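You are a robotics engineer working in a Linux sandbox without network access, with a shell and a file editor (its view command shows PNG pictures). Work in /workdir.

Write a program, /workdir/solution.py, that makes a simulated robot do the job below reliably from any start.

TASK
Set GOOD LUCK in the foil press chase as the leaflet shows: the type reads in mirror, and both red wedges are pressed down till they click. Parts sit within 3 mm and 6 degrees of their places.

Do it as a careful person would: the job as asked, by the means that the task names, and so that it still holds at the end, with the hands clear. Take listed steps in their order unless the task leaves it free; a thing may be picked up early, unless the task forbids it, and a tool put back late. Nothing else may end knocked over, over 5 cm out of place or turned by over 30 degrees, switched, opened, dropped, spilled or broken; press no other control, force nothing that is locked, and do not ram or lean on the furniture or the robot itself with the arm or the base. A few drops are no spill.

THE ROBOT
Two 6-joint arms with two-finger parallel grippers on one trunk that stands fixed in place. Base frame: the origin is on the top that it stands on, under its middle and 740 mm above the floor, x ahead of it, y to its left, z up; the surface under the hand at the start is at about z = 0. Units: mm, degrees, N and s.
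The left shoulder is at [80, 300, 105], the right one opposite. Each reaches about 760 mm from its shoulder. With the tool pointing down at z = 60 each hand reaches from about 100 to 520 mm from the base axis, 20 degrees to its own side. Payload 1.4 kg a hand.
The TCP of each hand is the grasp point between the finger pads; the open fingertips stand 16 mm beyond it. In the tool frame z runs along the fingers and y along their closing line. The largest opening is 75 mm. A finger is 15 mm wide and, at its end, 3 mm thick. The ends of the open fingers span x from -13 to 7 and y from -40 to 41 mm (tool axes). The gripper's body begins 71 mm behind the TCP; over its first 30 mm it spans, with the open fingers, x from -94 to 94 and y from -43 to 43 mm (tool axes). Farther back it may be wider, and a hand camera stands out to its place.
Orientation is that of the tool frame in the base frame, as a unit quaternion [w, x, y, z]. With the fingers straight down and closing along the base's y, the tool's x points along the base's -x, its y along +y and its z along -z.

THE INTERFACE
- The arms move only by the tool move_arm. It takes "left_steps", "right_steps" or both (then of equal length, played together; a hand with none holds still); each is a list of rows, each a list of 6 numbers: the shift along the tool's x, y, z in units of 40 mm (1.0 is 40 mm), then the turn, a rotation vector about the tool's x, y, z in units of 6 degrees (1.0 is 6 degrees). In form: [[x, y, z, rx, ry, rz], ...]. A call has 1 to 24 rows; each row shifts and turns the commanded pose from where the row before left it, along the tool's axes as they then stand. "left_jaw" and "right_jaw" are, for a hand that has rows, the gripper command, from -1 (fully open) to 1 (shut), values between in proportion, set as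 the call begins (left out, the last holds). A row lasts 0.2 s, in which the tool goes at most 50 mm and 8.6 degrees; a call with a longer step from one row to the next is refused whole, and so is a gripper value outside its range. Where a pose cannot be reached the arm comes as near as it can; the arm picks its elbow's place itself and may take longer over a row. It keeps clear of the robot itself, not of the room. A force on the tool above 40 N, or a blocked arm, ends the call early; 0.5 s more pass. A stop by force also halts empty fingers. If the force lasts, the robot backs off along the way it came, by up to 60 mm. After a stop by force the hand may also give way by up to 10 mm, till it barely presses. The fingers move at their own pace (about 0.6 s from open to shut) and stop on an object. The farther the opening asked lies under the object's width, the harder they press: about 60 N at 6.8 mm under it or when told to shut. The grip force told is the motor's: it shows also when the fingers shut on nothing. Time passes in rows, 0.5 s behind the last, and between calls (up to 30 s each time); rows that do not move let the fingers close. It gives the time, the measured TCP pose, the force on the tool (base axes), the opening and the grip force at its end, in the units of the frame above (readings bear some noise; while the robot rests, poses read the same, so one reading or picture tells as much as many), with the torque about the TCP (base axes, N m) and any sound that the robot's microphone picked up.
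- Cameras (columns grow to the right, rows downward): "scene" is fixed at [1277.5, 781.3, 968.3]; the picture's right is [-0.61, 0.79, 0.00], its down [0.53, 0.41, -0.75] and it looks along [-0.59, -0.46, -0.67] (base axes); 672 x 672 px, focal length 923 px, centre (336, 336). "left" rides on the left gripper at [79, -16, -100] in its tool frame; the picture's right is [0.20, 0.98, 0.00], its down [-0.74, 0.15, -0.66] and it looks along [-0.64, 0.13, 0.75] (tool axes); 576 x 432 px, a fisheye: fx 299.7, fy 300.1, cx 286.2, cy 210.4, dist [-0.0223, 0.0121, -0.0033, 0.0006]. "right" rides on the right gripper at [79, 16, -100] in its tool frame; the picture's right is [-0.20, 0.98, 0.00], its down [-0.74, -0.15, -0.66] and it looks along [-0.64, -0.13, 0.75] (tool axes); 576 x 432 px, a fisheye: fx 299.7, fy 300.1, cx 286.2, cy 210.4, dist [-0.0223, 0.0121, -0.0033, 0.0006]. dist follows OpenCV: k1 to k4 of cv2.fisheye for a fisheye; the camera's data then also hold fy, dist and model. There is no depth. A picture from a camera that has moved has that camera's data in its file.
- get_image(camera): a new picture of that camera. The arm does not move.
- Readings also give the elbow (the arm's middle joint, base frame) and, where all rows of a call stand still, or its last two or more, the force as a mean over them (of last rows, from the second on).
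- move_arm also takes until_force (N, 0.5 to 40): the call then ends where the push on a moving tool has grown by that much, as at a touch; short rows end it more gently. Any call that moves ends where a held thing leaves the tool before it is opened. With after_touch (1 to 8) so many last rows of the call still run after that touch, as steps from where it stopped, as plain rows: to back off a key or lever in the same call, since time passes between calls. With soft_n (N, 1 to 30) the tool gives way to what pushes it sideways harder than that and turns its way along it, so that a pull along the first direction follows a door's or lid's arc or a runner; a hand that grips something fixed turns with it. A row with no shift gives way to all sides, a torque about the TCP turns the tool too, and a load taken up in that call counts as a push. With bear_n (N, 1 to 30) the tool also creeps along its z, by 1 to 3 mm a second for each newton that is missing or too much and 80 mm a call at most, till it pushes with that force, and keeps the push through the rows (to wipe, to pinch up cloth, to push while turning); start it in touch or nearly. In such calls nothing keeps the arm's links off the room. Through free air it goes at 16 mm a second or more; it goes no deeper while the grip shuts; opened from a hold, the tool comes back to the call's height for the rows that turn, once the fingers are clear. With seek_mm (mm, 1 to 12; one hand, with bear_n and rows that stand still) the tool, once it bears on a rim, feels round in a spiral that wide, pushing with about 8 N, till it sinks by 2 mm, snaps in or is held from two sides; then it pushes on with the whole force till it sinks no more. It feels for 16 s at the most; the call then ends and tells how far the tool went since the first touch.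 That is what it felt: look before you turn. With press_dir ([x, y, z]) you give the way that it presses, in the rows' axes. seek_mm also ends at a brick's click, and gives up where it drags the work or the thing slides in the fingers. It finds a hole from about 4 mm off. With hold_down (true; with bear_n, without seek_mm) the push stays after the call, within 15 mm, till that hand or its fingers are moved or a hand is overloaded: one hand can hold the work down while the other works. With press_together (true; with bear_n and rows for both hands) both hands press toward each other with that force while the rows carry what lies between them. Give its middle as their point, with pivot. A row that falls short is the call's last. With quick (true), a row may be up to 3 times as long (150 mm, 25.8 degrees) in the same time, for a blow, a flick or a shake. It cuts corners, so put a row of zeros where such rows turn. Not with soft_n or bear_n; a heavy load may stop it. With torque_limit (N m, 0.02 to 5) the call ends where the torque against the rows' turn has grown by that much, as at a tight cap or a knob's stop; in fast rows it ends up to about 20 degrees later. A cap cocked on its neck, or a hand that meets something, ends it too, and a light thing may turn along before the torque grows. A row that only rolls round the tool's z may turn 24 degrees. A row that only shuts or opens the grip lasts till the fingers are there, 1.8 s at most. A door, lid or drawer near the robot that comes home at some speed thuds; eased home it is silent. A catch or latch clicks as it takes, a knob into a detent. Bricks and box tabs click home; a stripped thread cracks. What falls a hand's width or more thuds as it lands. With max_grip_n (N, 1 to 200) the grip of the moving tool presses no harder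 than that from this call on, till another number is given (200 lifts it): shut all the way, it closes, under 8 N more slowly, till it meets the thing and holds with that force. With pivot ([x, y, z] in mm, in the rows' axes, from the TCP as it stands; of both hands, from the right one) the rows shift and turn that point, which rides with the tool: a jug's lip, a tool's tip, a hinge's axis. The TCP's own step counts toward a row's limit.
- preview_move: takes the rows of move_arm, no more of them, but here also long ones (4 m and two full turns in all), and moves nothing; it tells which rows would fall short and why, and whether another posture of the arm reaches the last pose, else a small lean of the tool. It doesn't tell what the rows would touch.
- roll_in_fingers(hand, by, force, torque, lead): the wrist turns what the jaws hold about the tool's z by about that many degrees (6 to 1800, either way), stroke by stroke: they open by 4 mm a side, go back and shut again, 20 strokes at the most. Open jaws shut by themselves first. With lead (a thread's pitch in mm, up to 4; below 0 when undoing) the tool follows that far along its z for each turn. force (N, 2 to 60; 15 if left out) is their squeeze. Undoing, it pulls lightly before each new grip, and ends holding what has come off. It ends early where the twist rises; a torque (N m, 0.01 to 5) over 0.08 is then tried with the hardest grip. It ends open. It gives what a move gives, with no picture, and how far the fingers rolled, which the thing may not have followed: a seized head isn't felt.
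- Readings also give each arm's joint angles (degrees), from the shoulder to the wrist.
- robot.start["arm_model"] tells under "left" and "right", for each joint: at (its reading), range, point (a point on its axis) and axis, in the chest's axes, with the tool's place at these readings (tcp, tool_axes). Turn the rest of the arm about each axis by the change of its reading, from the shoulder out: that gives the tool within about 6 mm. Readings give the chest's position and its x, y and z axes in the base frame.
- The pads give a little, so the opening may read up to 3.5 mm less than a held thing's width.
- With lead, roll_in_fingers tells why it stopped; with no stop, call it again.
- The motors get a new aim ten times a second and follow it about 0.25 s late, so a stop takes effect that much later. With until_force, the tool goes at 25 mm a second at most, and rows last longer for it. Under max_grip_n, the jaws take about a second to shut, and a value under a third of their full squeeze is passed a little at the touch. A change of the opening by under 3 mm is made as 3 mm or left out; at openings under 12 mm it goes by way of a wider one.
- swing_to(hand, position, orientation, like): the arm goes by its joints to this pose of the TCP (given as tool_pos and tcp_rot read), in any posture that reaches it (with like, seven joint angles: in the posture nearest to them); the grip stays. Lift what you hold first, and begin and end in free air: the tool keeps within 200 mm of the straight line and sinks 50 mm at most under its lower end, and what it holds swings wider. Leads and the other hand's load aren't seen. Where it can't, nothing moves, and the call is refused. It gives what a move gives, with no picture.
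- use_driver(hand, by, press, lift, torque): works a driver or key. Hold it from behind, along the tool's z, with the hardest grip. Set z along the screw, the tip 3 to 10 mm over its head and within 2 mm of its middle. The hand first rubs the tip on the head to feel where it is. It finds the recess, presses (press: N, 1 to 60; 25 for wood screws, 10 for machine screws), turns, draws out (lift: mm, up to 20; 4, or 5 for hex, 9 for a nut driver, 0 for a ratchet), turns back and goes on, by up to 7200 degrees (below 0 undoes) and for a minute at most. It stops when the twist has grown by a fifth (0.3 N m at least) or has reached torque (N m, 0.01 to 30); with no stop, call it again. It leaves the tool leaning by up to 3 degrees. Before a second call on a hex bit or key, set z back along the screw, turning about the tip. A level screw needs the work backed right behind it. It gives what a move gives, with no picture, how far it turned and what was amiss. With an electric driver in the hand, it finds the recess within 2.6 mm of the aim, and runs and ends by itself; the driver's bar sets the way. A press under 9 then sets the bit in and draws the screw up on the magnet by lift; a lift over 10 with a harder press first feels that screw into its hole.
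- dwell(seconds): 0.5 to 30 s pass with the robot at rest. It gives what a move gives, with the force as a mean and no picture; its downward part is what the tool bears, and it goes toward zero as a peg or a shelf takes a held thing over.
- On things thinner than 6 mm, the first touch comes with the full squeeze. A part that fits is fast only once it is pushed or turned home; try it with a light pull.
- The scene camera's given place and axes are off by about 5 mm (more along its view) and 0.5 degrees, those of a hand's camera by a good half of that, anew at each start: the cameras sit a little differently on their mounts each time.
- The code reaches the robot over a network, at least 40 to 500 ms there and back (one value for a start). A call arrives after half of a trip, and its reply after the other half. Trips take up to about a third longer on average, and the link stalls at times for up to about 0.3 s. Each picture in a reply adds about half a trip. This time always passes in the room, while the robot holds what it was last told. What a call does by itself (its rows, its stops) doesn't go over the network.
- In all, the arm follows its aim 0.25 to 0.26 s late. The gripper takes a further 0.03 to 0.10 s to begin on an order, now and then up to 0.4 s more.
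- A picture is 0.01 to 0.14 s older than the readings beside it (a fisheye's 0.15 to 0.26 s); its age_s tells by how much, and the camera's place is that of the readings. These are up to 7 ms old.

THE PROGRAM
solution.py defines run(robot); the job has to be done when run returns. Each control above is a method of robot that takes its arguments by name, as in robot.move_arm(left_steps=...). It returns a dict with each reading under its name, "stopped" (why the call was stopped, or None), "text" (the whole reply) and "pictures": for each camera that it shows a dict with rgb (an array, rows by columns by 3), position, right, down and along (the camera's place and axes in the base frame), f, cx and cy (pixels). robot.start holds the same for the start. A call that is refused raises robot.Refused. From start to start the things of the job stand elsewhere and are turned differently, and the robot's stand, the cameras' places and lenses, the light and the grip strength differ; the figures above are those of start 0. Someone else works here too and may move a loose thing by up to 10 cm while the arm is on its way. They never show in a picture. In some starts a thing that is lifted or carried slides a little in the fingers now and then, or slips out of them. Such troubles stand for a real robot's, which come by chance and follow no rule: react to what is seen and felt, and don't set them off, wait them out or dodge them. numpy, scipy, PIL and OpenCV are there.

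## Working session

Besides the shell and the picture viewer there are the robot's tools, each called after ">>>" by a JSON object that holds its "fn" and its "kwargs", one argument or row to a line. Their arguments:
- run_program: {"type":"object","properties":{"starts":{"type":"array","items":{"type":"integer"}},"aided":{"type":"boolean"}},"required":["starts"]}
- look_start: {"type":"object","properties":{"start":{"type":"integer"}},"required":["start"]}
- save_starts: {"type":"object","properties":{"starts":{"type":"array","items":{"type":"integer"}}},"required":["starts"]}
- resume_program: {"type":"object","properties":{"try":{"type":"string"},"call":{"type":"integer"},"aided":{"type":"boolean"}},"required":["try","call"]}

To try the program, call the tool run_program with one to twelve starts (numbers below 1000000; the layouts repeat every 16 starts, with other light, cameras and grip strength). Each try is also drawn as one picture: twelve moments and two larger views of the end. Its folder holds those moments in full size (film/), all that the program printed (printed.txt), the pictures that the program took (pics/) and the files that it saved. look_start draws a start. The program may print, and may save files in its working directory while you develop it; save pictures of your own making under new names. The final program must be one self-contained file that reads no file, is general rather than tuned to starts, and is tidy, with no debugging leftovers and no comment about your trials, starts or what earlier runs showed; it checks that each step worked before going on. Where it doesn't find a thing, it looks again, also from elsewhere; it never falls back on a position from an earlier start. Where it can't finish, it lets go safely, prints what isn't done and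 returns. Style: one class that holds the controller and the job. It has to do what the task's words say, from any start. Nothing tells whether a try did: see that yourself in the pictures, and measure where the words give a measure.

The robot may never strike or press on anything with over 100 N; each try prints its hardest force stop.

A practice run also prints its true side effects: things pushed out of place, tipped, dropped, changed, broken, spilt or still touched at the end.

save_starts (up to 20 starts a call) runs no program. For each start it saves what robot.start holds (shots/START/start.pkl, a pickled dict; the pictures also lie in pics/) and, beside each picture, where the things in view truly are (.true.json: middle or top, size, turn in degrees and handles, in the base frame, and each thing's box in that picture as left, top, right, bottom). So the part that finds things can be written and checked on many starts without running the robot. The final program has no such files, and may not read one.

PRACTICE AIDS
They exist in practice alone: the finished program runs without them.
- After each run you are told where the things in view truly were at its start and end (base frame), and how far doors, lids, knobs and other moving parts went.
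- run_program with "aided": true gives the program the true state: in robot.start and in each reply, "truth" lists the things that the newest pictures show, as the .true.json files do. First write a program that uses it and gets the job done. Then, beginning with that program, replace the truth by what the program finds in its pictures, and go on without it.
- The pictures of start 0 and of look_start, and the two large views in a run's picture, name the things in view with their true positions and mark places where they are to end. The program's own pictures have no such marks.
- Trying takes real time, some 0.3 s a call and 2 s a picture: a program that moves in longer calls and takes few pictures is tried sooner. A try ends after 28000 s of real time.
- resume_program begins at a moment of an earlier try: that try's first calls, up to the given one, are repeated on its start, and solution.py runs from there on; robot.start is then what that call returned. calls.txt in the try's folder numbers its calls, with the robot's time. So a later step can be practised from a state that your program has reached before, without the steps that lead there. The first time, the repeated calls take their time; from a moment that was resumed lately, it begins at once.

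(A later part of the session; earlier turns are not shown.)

View /workdir/dev/m0.png

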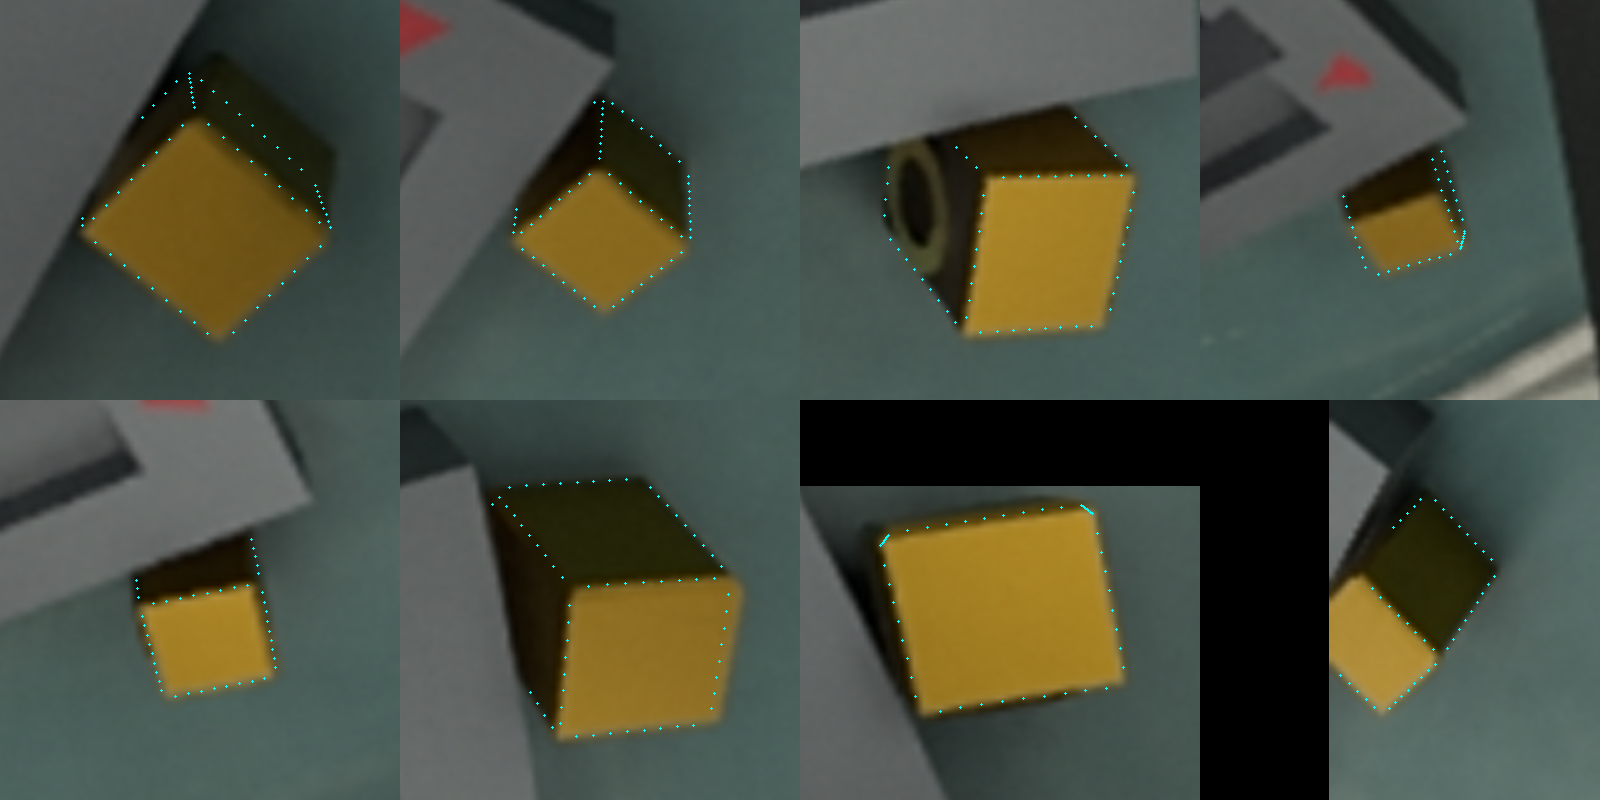

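```bash
cd /workdir && wc -l src/*.py && cat dev/build.py
```

```text
    86 src/a_geom.py
   149 src/b_arm.py
   351 src/c_shapes.py
   193 src/d_vision.py
   158 src/d_vision2.py
   292 src/e_state.py
   169 src/f_motion.py
   132 src/g_plan.py
   300 src/g_plan2.py
   122 src/h_job.py
  1952 total
"""build.py [final] | [exp=FILE] [ck=RUN/ck/N.bin]"""
import sys,glob,base64,os
a=dict(x.split('=') if '=' in x else (x,1) for x in sys.argv[1:])
s=''.join(open(f).read() for f in sorted(glob.glob('/workdir/src/[a-z]_*.py')))
if 'final' not in a:
    s+=open('/workdir/dev/harness.py').read()
    if 'exp' in a: s+='\n\n'+open(a['exp']).read()
    if 'ck' in a: s+=f"\nSTATE={base64.b64encode(open(a['ck'],'rb').read())!r}\nSTATE_CALL={int(os.path.basename(a['ck'])[:-4])}\n"
    else: s+='\nSTATE=None\n'
open('/workdir/solution.py','w').write(s);compile(s,'solution.py','exec');print(len(s.splitlines()),'lines')
```

```bash
cd /workdir && cat src/a_geom.py src/b_arm.py src/c_shapes.py
```

```text
"""Sets GOOD LUCK in the foil press chase.

Lengths are in mm and angles in degrees; a pose is a 4 x 4 matrix. The chase's frame lies on the
table under its middle, x towards the spacers' end and y away from the label. A part's frame lies
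in the middle of its foot, with the axes that it has when it sits in the chase.
"""
import re
from functools import cache
from itertools import product
from types import SimpleNamespace as Record

import cv2
import numpy as np
from scipy.sparse import csr_matrix
from scipy.sparse.csgraph import dijkstra
from scipy.spatial import ConvexHull
from scipy.spatial.transform import Rotation

# ---------------------------------------------------------------- poses

X, Y, Z = np.eye(3)


def shift(x=0.0, y=0.0, z=0.0):
    pose = np.eye(4)
    pose[:3, 3] = x, y, z
    return pose


def twist(vector):
    """The pose of a shift (first three numbers) and a rotation vector (last three)."""
    pose = shift(*vector[:3])
    pose[:3, :3] = cv2.Rodrigues(np.radians(np.asarray(vector[3:], float)))[0]
    return pose


def untwist(pose):
    return np.r_[pose[:3, 3], Rotation.from_matrix(pose[:3, :3]).as_rotvec(degrees=True)]


def turn(axis, angle):
    return twist(np.r_[0, 0, 0, axis * angle])


def euler(axes, angles):
    """The poses of one or many sets of Euler angles."""
    poses = np.tile(np.eye(4), angles.shape[:-1] + (1, 1))
    poses[..., :3, :3] = Rotation.from_euler(axes, angles, degrees=True).as_matrix()
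    return poses


def invert(pose):
    back = np.eye(4)
    back[:3, :3] = pose[:3, :3].T
    back[:3, 3] = -pose[:3, :3].T @ pose[:3, 3]
    return back


def carry(pose, points):
    return np.asarray(points, float) @ pose[:3, :3].T + pose[:3, 3]


def about(point, pose):
    """The motion `pose`, made about `point` instead of the origin."""
    return shift(*point) @ pose @ shift(*-np.asarray(point, float))


def unit(vectors):
    return vectors / (np.linalg.norm(vectors, axis=-1, keepdims=True) + 1e-12)


def heading(vector):
    return np.degrees(np.arctan2(vector[1], vector[0]))


def gap(first, second):
    """Distance and angle between two poses."""
    step = untwist(invert(first) @ second)
    return np.linalg.norm(step[:3]), np.linalg.norm(step[3:])


def slopes(function, at, step=1e-3):
    """Value and Jacobian of a function."""
    value = function(at)
    return value, np.stack([(function(at + step * way) - value) / step for way in np.eye(len(at))], -1)

# ---------------------------------------------------------------- arms

SIDE = {"left": 1, "right": -1}
OTHER = {"left": "right", "right": "left"}
ROOT = {hand: np.array([60.0, 300 * side, 0]) for hand, side in SIDE.items()}
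LOWEST = np.array([-148, -88, 2, -88, 2, -118])
HIGHEST = np.array([173, 118, 175, 88, 178, 118])
STIFFNESS = np.array([80, 80, 80, 10, 10, 10])           # N m to the radian
UPPER_ARM, FOREARM, WRIST, HAND = 264.0, (245.0, 0, 60.0), 74.0, (44.0, 0, 166.25)
DOWN = np.diag([-1.0, 1, -1, 1])
TIP = 15.3                               # the fingertips' distance beyond the TCP
WIDEST = 75.0
MOUNT = {"left": twist([78.8, -16.45, -99.95, -34.3, -27.97, 74.73]),
         "right": twist([78.8, 16.45, -99.95, -29.5, -36.3, 96.82])}


def arm_frames(hand, joints):
    """The frames of the upper arm, the forearm, the wrist and the tool."""
    side = SIDE[hand]
    upper = shift(*ROOT[hand]) @ turn(Z, -side * joints[0]) @ shift(20, 0, 105) @ turn(Y, joints[1])
    fore = upper @ shift(z=UPPER_ARM) @ turn(Y, joints[2] - 90)
    wrist = fore @ shift(*FOREARM) @ turn(Y, joints[3] - 90)
    tool = wrist @ shift(z=-WRIST) @ turn(X, side * (joints[4] - 90)) @ turn(Z, side * joints[5]) @ DOWN
    return upper, fore, wrist, tool @ shift(*HAND)


def solve(hand, poses):
    """The joint angles for one pose or many, whatever their limits; too far off, the elbow overstretches."""
    side, axes = SIDE[hand], poses[..., :3, :3] * [-1, 1, -1]
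    x, y, z = np.moveaxis(poses[..., :3, 3] - poses[..., :3, :3] @ HAND - ROOT[hand] - 105 * Z, -1, 0)
    swing = np.arctan2(y, x)
    cos, sin = np.cos(swing)[..., None], np.sin(swing)[..., None]
    outward, sideways = cos * axes[..., 0, :] + sin * axes[..., 1, :], cos * axes[..., 1, :] - sin * axes[..., 0, :]
    pitch = np.arctan2(outward[..., 2], axes[..., 2, 2])
    out, up = np.hypot(x, y) - 20 + WRIST * np.sin(pitch), z + WRIST * np.cos(pitch)
    fore = np.linalg.norm(FOREARM)
    stretch = (out ** 2 + up ** 2 - UPPER_ARM ** 2 - fore ** 2) / (2 * UPPER_ARM * fore)
    bend = np.arccos(stretch.clip(-1, 1)) - 4.5 * (stretch - 1).clip(0)
    shoulder = np.arctan2(out, up) - np.arctan2(fore * np.sin(bend), UPPER_ARM + fore * np.cos(bend))
    elbow = bend + np.arctan2(FOREARM[2], FOREARM[0])
    return np.degrees(np.stack([-side * swing, shoulder, elbow, pitch - shoulder - elbow + np.pi,
                                np.pi / 2 - side * np.arcsin(sideways[..., 2].clip(-1, 1)),
                                side * np.arctan2(sideways[..., 0], sideways[..., 1])], -1))


def leeway(joints):
    """How far the joints are from their limits, the stretched elbow among them."""
    room = np.minimum(joints - LOWEST, HIGHEST - joints).min(-1)
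    return np.minimum(room, (joints[..., 2] - 14) / 2)


def pushing(hand, joints, force):
    """The joint angles to aim at so that the soft arm, held at these, pushes with this force."""
    levers = slopes(lambda at: carry(arm_frames(hand, at)[3], TIP * Z), joints)[1]
    aim = joints + np.degrees(np.degrees(force @ levers) / 1000 / STIFFNESS)
    while force.any() and leeway(aim) < min(1, leeway(joints) - 0.1):
        aim = joints + 0.8 * (aim - joints)
    return aim


def is_cramped(hand, joints):
    """Whether the hand is near its own shoulder, the trunk or the other arm."""
    x, y, _ = arm_frames(hand, joints)[3][:3, 3]
    return joints[2] > 120 or np.hypot(x, y) < 240 or SIDE[hand] * y < -130


def rows_between(poses):
    """The robot's rows that lead from each pose to the next."""
    return [(untwist(invert(a) @ b) / [40, 40, 40, 6, 6, 6]).tolist() for a, b in zip(poses, poses[1:])]


# What the readings leave out, and its likely size: the joints' offsets, their play, the base's
# shift and tilt, and the give of four joints under the arm's weight.
ERROR_MEANS = np.r_[[0] * 18, 0.2, 0.1, 1.6, -0.7]
ERROR_SIZES = np.r_[1, 1, 1, 2.5, 2.5, 3, [0.12] * 6, 20, 20, 20, 0.8, 0.8, 0.3, 0.4, 0.4, 0.7, 0.5]
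PLAY, BASE, GIVE = slice(6, 12), slice(12, 18), slice(18, 22)


def joint_errors(joints, errors):
    slants = np.stack([joints[..., 1], joints[..., 1:3].sum(-1), joints[..., 1:4].sum(-1), joints[..., 4] - 90], -1)
    give = np.zeros(joints.shape)
    give[..., 1:5] = errors[GIVE] * np.sin(np.radians(slants))
    return errors[:6] + errors[PLAY] + give


def base_error(hand, errors):
    return about(ROOT[hand], twist(errors[BASE]))


def true_frames(hand, joints, errors):
    return base_error(hand, errors) @ np.array(arm_frames(hand, joints + joint_errors(joints, errors)))


def joints_to_read(hand, poses, errors):
    """What the joints have to read for the tool to be truly at the poses."""
    joints = solve(hand, invert(base_error(hand, errors)) @ poses)
    return joints - joint_errors(joints - errors[:6], errors)


# Balls (x, y, z, radius) that cover the upper arm, the forearm, the wrist and the gripper's body.
LINK_BALLS = ([(0, 0, z, 44) for z in (80, 160, 220)],
              [(0, 0, 0, 50), (20, 0, 45, 50)] + [(x, 0, 60, 42) for x in (75, 120, 165, 205)],
              [(0, 0, 0, 48), (40, 0, -35, 42), (0, 0, -74, 46), (55, 0, -74, 45)],
              [(x, y, -71, 16) for x in (-90, -68, -46, -24, -3) for y in (-32, 0, 32)]
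              + [(-44, 0, -100, 38), (-44, 0, -130, 38)])
# A finger's rim: tool x and z, and how far its inner and outer faces lie behind the pad.
FINGER_RIM = np.array([(6, -45, 2, 22), (6, -26, 1.5, 14), (6, -11.6, 1.1, 7.6), (6, -3, 0.7, 6.2), (6, 6, 0.4, 4.6),
                       (6, TIP, 0, 2.9), (-0.8, TIP, 0, 2.9), (-7.5, TIP, 0, 2.9), (-12, 9.5, 0.2, 3.9),
                       (-16.5, 3.5, 0.5, 5), (-22, -3, 0.7, 6.2), (-31, -11.6, 1.1, 7.6), (-41, -21, 1.5, 12),
                       (-51, -28, 1.7, 15), (-62, -35, 2, 18), (-81, -44, 2, 22), (-95, -50, 2, 22)])


def hand_balls(hand, opening):
    """Balls that cover the gripper with its fingers and its camera, in the tool's frame."""
    side = SIDE[hand]
    camera = [(30, -6 * side, -88, 14), (58, -11 * side, -98, 14), (88, -28 * side, -108, 15), (88, -8 * side, -108, 15)]
    fingers = [(x, way * (opening / 2 + y), z, 0) for x, z, *faces in FINGER_RIM for y in faces for way in (1, -1)]
    return np.array(LINK_BALLS[3] + camera + fingers, float)


def carry_balls(pose, balls):
    balls = np.asarray(balls, float)
    return np.c_[carry(pose, balls[:, :3]), balls[:, 3]]


def arm_balls(frames, tool_balls):
    return np.concatenate([carry_balls(*link) for link in zip(frames, LINK_BALLS[:3] + (tool_balls,))])


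def aimed(hand, swing, reach, height, roll=0, lean=0, outward=0):
    """A tool pose by its bearing and distance from the arm's foot; the bearing counts towards the middle."""
    return (shift(*ROOT[hand]) @ turn(Z, -SIDE[hand] * swing) @ shift(reach, 0, height) @ turn(Y, -outward)
            @ turn(Z, roll) @ turn(Y, lean) @ DOWN)


def above(poses, height):
    """The poses lifted; a tool that leans far also draws back a little."""
    lifted, back = poses.copy(), -poses[..., :3, 2] * [1, 1, 0]
    lifted[..., :3, 3] += height * (Z + back * (4 * np.linalg.norm(back, axis=-1, keepdims=True) - 1.5).clip(0, 0.9))
    return lifted


def clearance(balls, room):
    """How far balls stay outside the margins of the solids and the other arm in a room."""
    depths = (room.planes[..., :3] @ balls[:, :3].T + room.planes[..., 3:]).max(1) - balls[:, 3]
    apart = np.linalg.norm(balls[:, None, :3] - room.balls[:, :3], axis=-1) - balls[:, 3:] - room.balls[:, 3]
    return min(depths.min(), apart.min())



# ---------------------------------------------------------------- shapes

# Colour channels; an edge is brighter in its channel on its left.
LIGHT = np.array([1, 1, 1]) / 3
WARM = np.array([0.7, 0, -0.7])
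RED = np.array([0.7, -0.7, 0])
NONE = np.zeros(3)
ANY = np.full(3, 9.0)                    # stands for a step of any colour
GOLD = np.array([1, 0, -0.6])

RIM, FLOOR = 16.0, 6.0                   # heights of the chase's top and of its pocket's floor
OUTER, POCKET, NOTCH = (82.5, 54.0), (58.3, 35.0), (64.7, 9.2)       # half sizes
ROW = 22.0                               # a row's distance from the chase's middle
DEPTH = 25.0                             # of every part, across its row
BODY, FACE = 21.8, 23.0                  # heights of a type block's shoulder and of its letter
STROKE = 3.6


def arc(x, y, half_width, half_height, start, end):
    angles = np.radians(np.linspace(start, end, int(abs(end - start) / 15) + 1))
    return list(np.c_[x + half_width * np.cos(angles), y + half_height * np.sin(angles)])


# Each type block's width, and the middle lines of its mirrored letter.
TYPE = {
    "G": (21.7, [arc(0, 0, 7.35, 6.95, 132, -180), [(-9, -0.6), (-0.7, -0.6)]]),
    "O": (22.6, [arc(0, 0, 7.55, 7, 0, 360)]),
    "D": (20.6, [[(8.8, 7)] + arc(0.4, 0, 7, 7, 90, 270) + [(8.8, -7)], [(7, 8.8), (7, -8.8)]]),
    "L": (19.5, [[(6.1, 8.8), (6.1, -8.8)], [(7.9, -7), (-7.7, -7)]]),
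    "U": (22.6, [[(-7.8, 8.8)] + arc(0, -0.85, 7.8, 6.15, 180, 360) + [(7.8, 8.8)]]),
    "C": (21.4, [arc(-0.9, 0, 7.25, 6.95, 136, -136)]),
    "K": (23.8, [[(8.5, 8.8), (8.5, -8.8)], [(8.5, -3), (-7.3, 8.7)], [(2.1, 0.9), (-7.3, -8.7)]]),
    "E": (19.7, [[(6.5, 8.8), (6.5, -8.8)], [(8.3, 7), (-8.1, 7)], [(8.3, 0), (-6.5, 0)], [(8.3, -7), (-8.1, -7)]]),
    "T": (21.7, [[(-8.75, 7), (8.75, 7)], [(0, 8.8), (0, -8.8)]]),
}


def edge(start, end, left, right, outline=NONE, crease=NONE, spacing=2.5, margin=1.2, most=99):
    """Samples of an edge. Each row: point, direction, the normals of the faces to its left and
    right, and the channel in which it shows with one of them in sight and with both."""
    start, end = np.array(start, float), np.array(end, float)
    length = np.linalg.norm(end - start)
    count = int(np.clip(round((length - 2 * margin) / spacing), 1, most))
    way = (end - start) / length
    spots = margin + (np.arange(count) + 0.5) / count * (length - 2 * margin)
    return [(start + spot * way, way, left, right, outline, crease) for spot in spots]


def ring(corners):
    return zip(corners, list(corners[1:]) + [corners[0]])


def rectangle(left, right, near, far, z):
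    return [(left, near, z), (right, near, z), (right, far, z), (left, far, z)]


def decal(corners, channel):
    return [row for start, end in ring(corners) for row in edge(start, end, Z, Z, crease=channel)]


def solid(corners):
    """A convex body: its corners, and the planes that bound it."""
    corners = np.array(corners, float)
    return Record(corners=corners, planes=np.unique(ConvexHull(corners).equations.round(6), axis=0))


def box(left, right, near, far, bottom, top):
    return solid(rectangle(left, right, near, far, bottom) + rectangle(left, right, near, far, top))


def part_shape(kind, levels, outline, crease=NONE, extra=(), spacing=2.5):
    """A convex part from its level sections (width, depth, height), the lowest first."""
    rings = np.array([rectangle(-width / 2, width / 2, -depth / 2, depth / 2, z) for width, depth, z in levels])
    sides = unit(np.cross(np.roll(rings[1:], -1, 1) - rings[1:], rings[1:] - rings[:-1]))
    faces, rows = [[-Z] * 4, *sides, [Z] * 4], list(extra)
    for i, k in product(range(len(rings)), range(4)):
        lines = [(rings[i, k], rings[i, (k + 1) % 4], faces[i + 1][k], faces[i][k])]
        lines += [(rings[i - 1, k], rings[i, k], faces[i][k - 1], faces[i][k])] * (i > 0)
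        for line in lines:
            rows += edge(*line, outline, crease, spacing, most=16)
    corners = rings.reshape(-1, 3)
    size = np.ptp(corners, axis=0)
    return Record(edges=np.array(rows, float), solids=[solid(corners)], size=size, middle=size[2] / 2 * Z, kind=kind)


def block(width, depth, height):
    return [(width, depth, 0), (width, depth, height)]


def stroke_distance(points, strokes):
    """How far points lie from the middle lines of a letter; the lines end square."""
    nearest = np.full(len(points), np.inf)
    for stroke in strokes:
        for start, end in zip(np.array(stroke[:-1]), np.array(stroke[1:])):
            way, length = unit(end - start), np.linalg.norm(end - start)
            along = (points - start) @ way
            across = np.abs((points - start) @ [-way[1], way[0]])
            nearest = np.minimum(nearest, np.where(np.abs(along - length / 2) < length / 2 + 0.3, across, np.inf))
    return nearest


def letter_edges(strokes):
    rows = []
    for stroke in strokes:
        line = [np.r_[point, FACE] for point in stroke]
        for run in (line, line[::-1]):
            for start, end in zip(run, run[1:]):
                out = np.cross(unit(end - start), Z) * STROKE / 2
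                rows += edge(start + out, end + out, Z, Z, crease=LIGHT, spacing=2, margin=0)
            rows += edge(end + out, end - out, Z, Z, crease=LIGHT)
    rows = np.array(rows, float)
    beside = rows[:, 0] + 0.8 * np.cross(rows[:, 1], Z)
    return rows[stroke_distance(beside[:, :2], strokes) > STROKE / 2 + 0.4]


def chase_shape():
    (ox, oy), (px, py), (nx, ny) = OUTER, POCKET, NOTCH
    half = [(px, -py), (px, -ny), (nx, -ny), (nx, ny), (px, ny), (px, py)]
    pocket = [(x, y, RIM) for x, y in half + [(-x, -y) for x, y in half]][::-1]
    rows = decal(rectangle(-35, 35, -50, -38.8, RIM + 0.2), LIGHT)
    for y in (ROW, -ROW):
        rows += decal([(-73.9, y - 6.1, RIM + 0.2), (-62.8, y, RIM + 0.2), (-73.9, y + 6.1, RIM + 0.2)], RED)
    for corners, outline in ((rectangle(-ox, ox, -oy, oy, RIM), RED), (pocket, LIGHT)):
        for start, end in ring(np.array(corners)):
            rows += edge(start, end, Z, np.cross(unit(end - start), Z), outline, LIGHT, spacing=3)
    solids = [box(-ox, ox, -oy, oy, 0, FLOOR - 2)]
    for side in (1, -1):
        solids += [box(-ox, ox, side * py, side * oy, 0, RIM), box(side * nx, side * ox, -oy, oy, 0, RIM),
                   box(side * px, side * ox, ny, oy, 0, RIM), box(side * px, side * ox, -ny, -oy, 0, RIM),
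                   box(side * ox, side * 106, -12, 12, 0, 7)]
    pairs = [((x, y * (oy - 9), RIM), (x, y * (oy + 16), 8), 8 * RED) for x in range(-72, 73, 24) for y in (1, -1)]
    pairs += [((x * (ox - 10), y, RIM), (x * (ox + 16), y, 8), 8 * RED) for y in (-44, -26, 26, 44) for x in (1, -1)]
    pairs += [((x, -44.5, RIM), (x, 44.5, RIM), 2.5 * LIGHT) for x in range(-27, 28, 9)]
    return Record(edges=np.array(rows, float), solids=solids, middle=RIM * Z, kind="chase", pairs=np.array(pairs),
                  grain=(9, 10))


def leaflet_shape():
    """The stand with the leaflet; its frame lies in the middle of the front edge, y to the back."""
    face = turn(X, 60)
    sheet = carry(face, rectangle(-210, 210, 0, 301.5, 0))
    panels = [carry(face, np.c_[corners, np.zeros(4)]) for corners in (
        [(72, 29), (180, 29), (180, 100), (72, 100)], [(-85.5, 48), (20.5, 28.5), (35, 93.5), (-71, 112)],
        [(-191, 187), (-121, 175), (-111.5, 218), (-181, 230)])]
    rows = [row for corners, channel in [(sheet, LIGHT)] + [(panel, -LIGHT) for panel in panels]
            for start, end in ring(corners)
            for row in edge(start, end, face[:3, 2], face[:3, 2], crease=channel, spacing=12, margin=6)]
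    pairs = [(carry(face, (x, 18, 0)), (x, -22, 0), 8 * RED) for x in range(-190, 191, 38)]
    for panel in panels:
        middle = panel.mean(0)
        for out in [(start + end) / 2 - middle for start, end in ring(panel)]:
            pairs += [(middle + out + 14 * unit(out), middle + out - 12 * unit(out), 2.5 * LIGHT)]
    return Record(edges=np.array(rows, float), solids=[solid(np.r_[sheet, rectangle(-210, 210, 0, 195, 0)[2:]])],
                  middle=sheet.mean(0) / 2, kind="leaflet", pairs=np.array(pairs), grain=(12, 5))


# A finger's outline in its own camera: tool x, distance from the pad, tool z.
FINGER = np.array([(6.1, 21.46, -45), (6.07, 7.54, -11.62), (6.02, 2.81, 15.26), (6.02, -0.1, 15.26),
                   (-7.55, -0.1, 15.26), (-49.9, 2.02, -35)])


def fingers_shape(opening):
    rows, solids = [], []
    for side in (1, -1):
        place = lambda points: (np.array(points, float) + [0, opening / 2, 0]) * [1, side, 1]
        line = place(FINGER)[::side]
        for start, end in zip(line, line[1:]):
            rows += edge(start, end, X, X, crease=-LIGHT, margin=min(3, np.linalg.norm(end - start) / 8))
        solids.append(solid(place(list(FINGER[1:5]) + [(6, 1.2, -11.6), (-31, 1.2, -11.6), (-31, 7.5, -11.6),
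                                                       (-7.5, 2.8, TIP)])))
        solids.append(solid(place([FINGER[1], (6, 1.2, -11.6), (-31, 1.2, -11.6), (-31, 7.5, -11.6)]
                                  + [(x, y, z) for x, z in ((7, -46), (7, -60), (-70, -46), (-70, -60))
                                     for y in (2, 23)])))
    solids.append(box(-105, 9, -48, 48, -110, -54))
    return Record(edges=np.array(rows, float), solids=solids, middle=TIP * Z, kind="fingers")


CHASE, LEAFLET = chase_shape(), leaflet_shape()
LABEL = [box(-35, 35, -50, -38.8, RIM - 0.1, RIM + 0.2)]
POLE = [box(-46, 46, -46, 46, 0, 95), box(-160, 28, -28, 28, 0, 600)]
PLATES = [box(24, 96, 199 * side, 401 * side, 0, 4) for side in SIDE.values()]
TURRETS = [solid([carry(shift(*root + 3 * X) @ turn(Z, angle), (46, 19, z)) for angle in range(0, 360, 45) for z in (0, 140)])
           for root in ROOT.values()]
SHAPES = {name: part_shape("type", block(width, DEPTH + 0.3, BODY), WARM, ANY, letter_edges(strokes))
          for name, (width, strokes) in TYPE.items()}
SHAPES["block"] = part_shape("type", block(22, DEPTH, BODY), WARM)
SHAPES["spacer"] = part_shape("spacer", block(12, DEPTH, 19), ANY, ANY, spacing=2)
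SHAPES["spacer"].edges[:, 0] = (SHAPES["spacer"].edges[:, 0] - 9.5 * Z) * [0.98, 0.99, 0.935] + 9.5 * Z    # bevelled
SHAPES["bar"] = part_shape("bar", block(129, 18, 10), RED - LIGHT, spacing=1.5)
SHAPES["wedge"] = part_shape("wedge", [(9.5, 23.2, 0), (13.9, DEPTH, 7), (13.9, DEPTH, 20.4)], RED, ANY)


def letter_pattern(strokes):
    across, down = np.meshgrid(np.arange(-13, 14) * GRAIN, np.arange(-14, 15) * GRAIN)
    ink = (STROKE / 2 - stroke_distance(np.c_[across.ravel(), down.ravel()], strokes)) / GRAIN + 0.5
    return cv2.GaussianBlur(np.float32(ink.clip(0, 1).reshape(across.shape)), (0, 0), 0.7)


GRAIN = 0.8                              # mm to a pixel of the letters' patterns
PATTERNS = {name: letter_pattern(strokes) for name, (_, strokes) in TYPE.items()}
# The ways in which a part can lie; the first is upright.
FACES = [np.eye(4), turn(Y, 90), turn(Y, -90), turn(X, 90), turn(X, -90), turn(X, 180)]


def lying(shape, face, place):
    """The pose of a thing that lies on the bench on this face, at this x, y and heading."""
    if shape.kind in ("chase", "leaflet"):
        return shift(*place[:2]) @ turn(Z, place[2])
    height = np.abs(FACES[face][2, :3]) @ shape.size / 2
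    return shift(*place[:2], height) @ turn(Z, place[2]) @ FACES[face] @ shift(*-shape.middle)


def is_upright(pose):
    return pose[2, 2] > 0.75


def tipped(shape, pose, axis, angle):
    """A part's pose turned about a level axis, so that it stands on its lowest edge."""
    pose = about(carry(pose, shape.middle), turn(axis, angle)) @ pose
    return shift(z=-carry(pose, shape.solids[0].corners)[:, 2].min()) @ pose


def distance(points, others):
    """How far points keep from solids, each group given with its pose; below zero, they are in one."""
    return min((carry(invert(pose), points) @ body.planes[:, :3].T + body.planes[:, 3]).max(1).min()
               for pose, solids in others for body in solids)


def place_of(shape, pose):
    """The face, and the x, y and heading, that come nearest to a pose."""
    face = int(np.argmax([pose[2, :3] @ turned[2, :3] for turned in FACES]))
    spot = pose[:3, 3] if shape.kind in ("chase", "leaflet") else carry(pose, shape.middle)
    return face, np.r_[spot[:2], heading((pose @ FACES[face].T)[:, 0])]


PAD = TIP - 4                            # where the pads bear, along the tool's z
PAD_POINTS = np.array([(x, 0, z) for x in np.linspace(-7, 5.5, 6) for z in TIP - np.linspace(0.5, 9.5, 6)])
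LIFT = 38.0                              # the height from which the hand comes down on a part
GAPE, RELEASE = 14.0, 7.0                # how much wider than a part the fingers open, on the bench and in the chase
DRAG = 70.0                              # how far a part is drawn over the bench in one stroke
PRESS = 33                               # the force, in N, at which pressing on a wedge is given up
TWO_WAY = ("O", "bar", "spacer", "wedge")        # parts that may sit either way round


def overhang(shape, tools, way):
    """How far the fingers at these poses in a part's frame stand out over its neighbour on one side."""
    rim = np.array([(x, 0, TIP - back) for back in np.arange(0, 25, 0.5) for x in (7, -9 - 0.8 * back)])
    x, _, z = np.moveaxis(rim @ np.swapaxes(tools[..., :3, :3], -1, -2) + tools[..., None, :3, 3], -1, 0)
    return np.where(z < FACE + 0.5, way * x, 0).max(-1) - shape.size[0] / 2


@cache
def list_grasps(name):
    """The ways to hold a part, the best first: the tool's poses in its frame, its width between the
    pads, a cost, and whether the hold serves on each of its faces and for seating it."""
    shape = SHAPES[name]
    holds = []
    for across, axes in enumerate([np.eye(4), turn(Z, 90), turn(X, 90)][:1 if name == "bar" else 3]):
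        length, width, height = np.abs(shape.size @ axes[:3, :3])
        alongs = (0, 20, 40, 58) if name == "bar" else (0, 5) if across else (0, 3, 5, 6.3, 7.5)
        ups = (1.3, 3) if name == "bar" else (0, height / 2 - 6, 6 - height / 2, height / 2 - 3, 3 - height / 2)
        ups += (height / 2 - 2,) * (name == "wedge" and not across)
        for along, up, flip, lean in product({way * a for a in alongs for way in (1, -1)}, ups, (0, 180),
                                             range(-180, 180, 5)):
            pose = shift(along, 0, up) @ turn(Z, flip) @ turn(Y, lean) @ DOWN @ shift(z=-PAD)
            x, _, z = carry(pose, PAD_POINTS).T
            bite = np.mean((np.abs(x) < length / 2) & (np.abs(z) < height / 2))
            if bite > 0.4:
                holds.append((3 * (1 - bite) + 5 * abs(along) / length + across, shift(*shape.middle) @ axes @ pose,
                              width, not across and abs(lean) <= (30 if name == "wedge" else 25) and abs(along) < 30))
    costs, poses, widths, seating = map(np.array, zip(*sorted(holds, key=lambda hold: hold[0])))
    balls, on_face = hand_balls("left", 40), []
    for face in range(len(FACES)):
        tools = lying(shape, face, (0, 0, 0)) @ poses
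        lowest = (tools[:, 2, :3] @ balls[:, :3].T + tools[:, 2, 3:] - balls[:, 3]).min(1)
        on_face.append((lowest > 1.55) & (np.abs(tools[:, 2, 1]) < 0.1))
    allowed = {"type": 0, "wedge": -1.0}.get(shape.kind, np.inf)
    seating = [seating & (overhang(shape, poses, way) < allowed) for way in (1, -1)]
    return Record(poses=poses, widths=widths, costs=costs, on_face=np.array(on_face), seating=seating)


def make_nips(shape, face, draws):
    """Holds with the very fingertips, canted and askew, from rows of seven numbers between -1 and 1.

    Such a hold can draw a part along; its fault tells by how much it misses the part or meets the bench."""
    size = np.abs(FACES[face][:3, :3]) @ shape.size
    across = np.where(size[:2].max() > 30, size[1] > 30, draws[:, 0] > 0).astype(int)
    length, width = size[across], size[1 - across]
    skews, cant, lean = (draws[:, 4:] * [35, 35, 55]).T
    poses = euler("ZXY", np.c_[180 * (draws[:, 1] > 0), cant, lean]) @ DOWN @ shift(z=-PAD)
    poses[:, 0, 3] += draws[:, 2] * (length / 2 + 3)
    poses[:, 2, 3] += (draws[:, 3] + 1) * size[2] / 2
    pads = (PAD_POINTS @ poses[:, :3, :3].transpose(0, 2, 1) + poses[:, None, :3, 3]
            + np.multiply.outer((0.5, -0.5), width[:, None] * poses[:, :3, 1])[:, :, None])
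    inside = np.minimum(length[:, None] / 2 - np.abs(pads[..., 0]), size[2] - pads[..., 2])
    bite = np.sort(inside)[..., -4].min(0)
    balls = hand_balls("left", size[:2].min() + GAPE)
    lowest = (poses[:, 2, :3] @ balls[:, :3].T + poses[:, 2, 3:] - balls[:, 3]).min(1)
    return Record(poses=invert(lying(shape, face, (0, 0, 0))) @ euler("Z", 90 * across[:, None]) @ poses,
                  widths=width, skews=skews, faults=(2 - bite).clip(0) + (1.5 - lowest).clip(0),
                  costs=(skews / 25) ** 2 + (cant / 15) ** 2 + (lean / 40) ** 2 - bite.clip(0, 6) / 2)


def skewed(tools, angles):
    """Tool poses turned about the upright through their pads."""
    turned = euler("Z", np.asarray(angles)[..., None]) @ tools
    turned[..., :3, 3] = (tools @ [0, 0, PAD, 1])[..., :3] - PAD * turned[..., :3, 2]
    return turned


def cheapest_chain(costs, goals, fits):
    """The cheapest way from row 0 to a goal row, by turns along a row and a column: (row, column) pairs that fit."""
    rows, columns = np.nonzero(np.isfinite(costs))
    graph = csr_matrix((costs[rows, columns], (rows, len(costs) + columns)), (sum(costs.shape),) * 2)
    for _ in range(400):
        before = dijkstra(graph, False, list(goals), True, limit=1000, min_only=True)[1]
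        chain = [0]
        while before[chain[-1]] >= 0:
            chain.append(before[chain[-1]])
        links = [(min(pair), max(pair) - len(costs)) for pair in zip(chain, chain[1:])]
        faults = [link for link in links if not fits(*link)]
        if not faults:
            return links
        for row, column in faults:
            graph[row, len(costs) + column] = 2000
    return []


PARKED = (-12, 225, 150)
BENCH = np.array([(x, y, 12) for x in range(30, 860, 25) for y in range(-575, 576, 25)
                  if np.hypot(x - 60, abs(y) - 300) < 780], float)
ROLLS = (-90, -45, 0, 45, 90)
STANDS = [*product(range(-30, 91, 15), (220, 300, 380, 460), (90, 130), ROLLS, (-20, 0, 25)),
          *product(range(-30, 61, 15), (540, 610), (140,), ROLLS, (0,), (30, 45))]


def seats():
    """The parts in the leaflet's order, each with its place in the chase."""
    places = [("bar", shift(z=FLOOR))] + [("spacer", shift(POCKET[0] - 6, y, FLOOR)) for y in (ROW, -ROW)]
    for word, y in (("GOOD", ROW), ("LUCK", -ROW)):
        end = POCKET[0] - 12
        for name in word:
            places.append((name, shift(end - TYPE[name][0] / 2, y, FLOOR)))
            end -= TYPE[name][0] + 0.3
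    return places + [("wedge", shift(7.3 - POCKET[0], y, FLOOR)) for y in (ROW, -ROW)]


NAMES = [name for name, _ in seats()]
```

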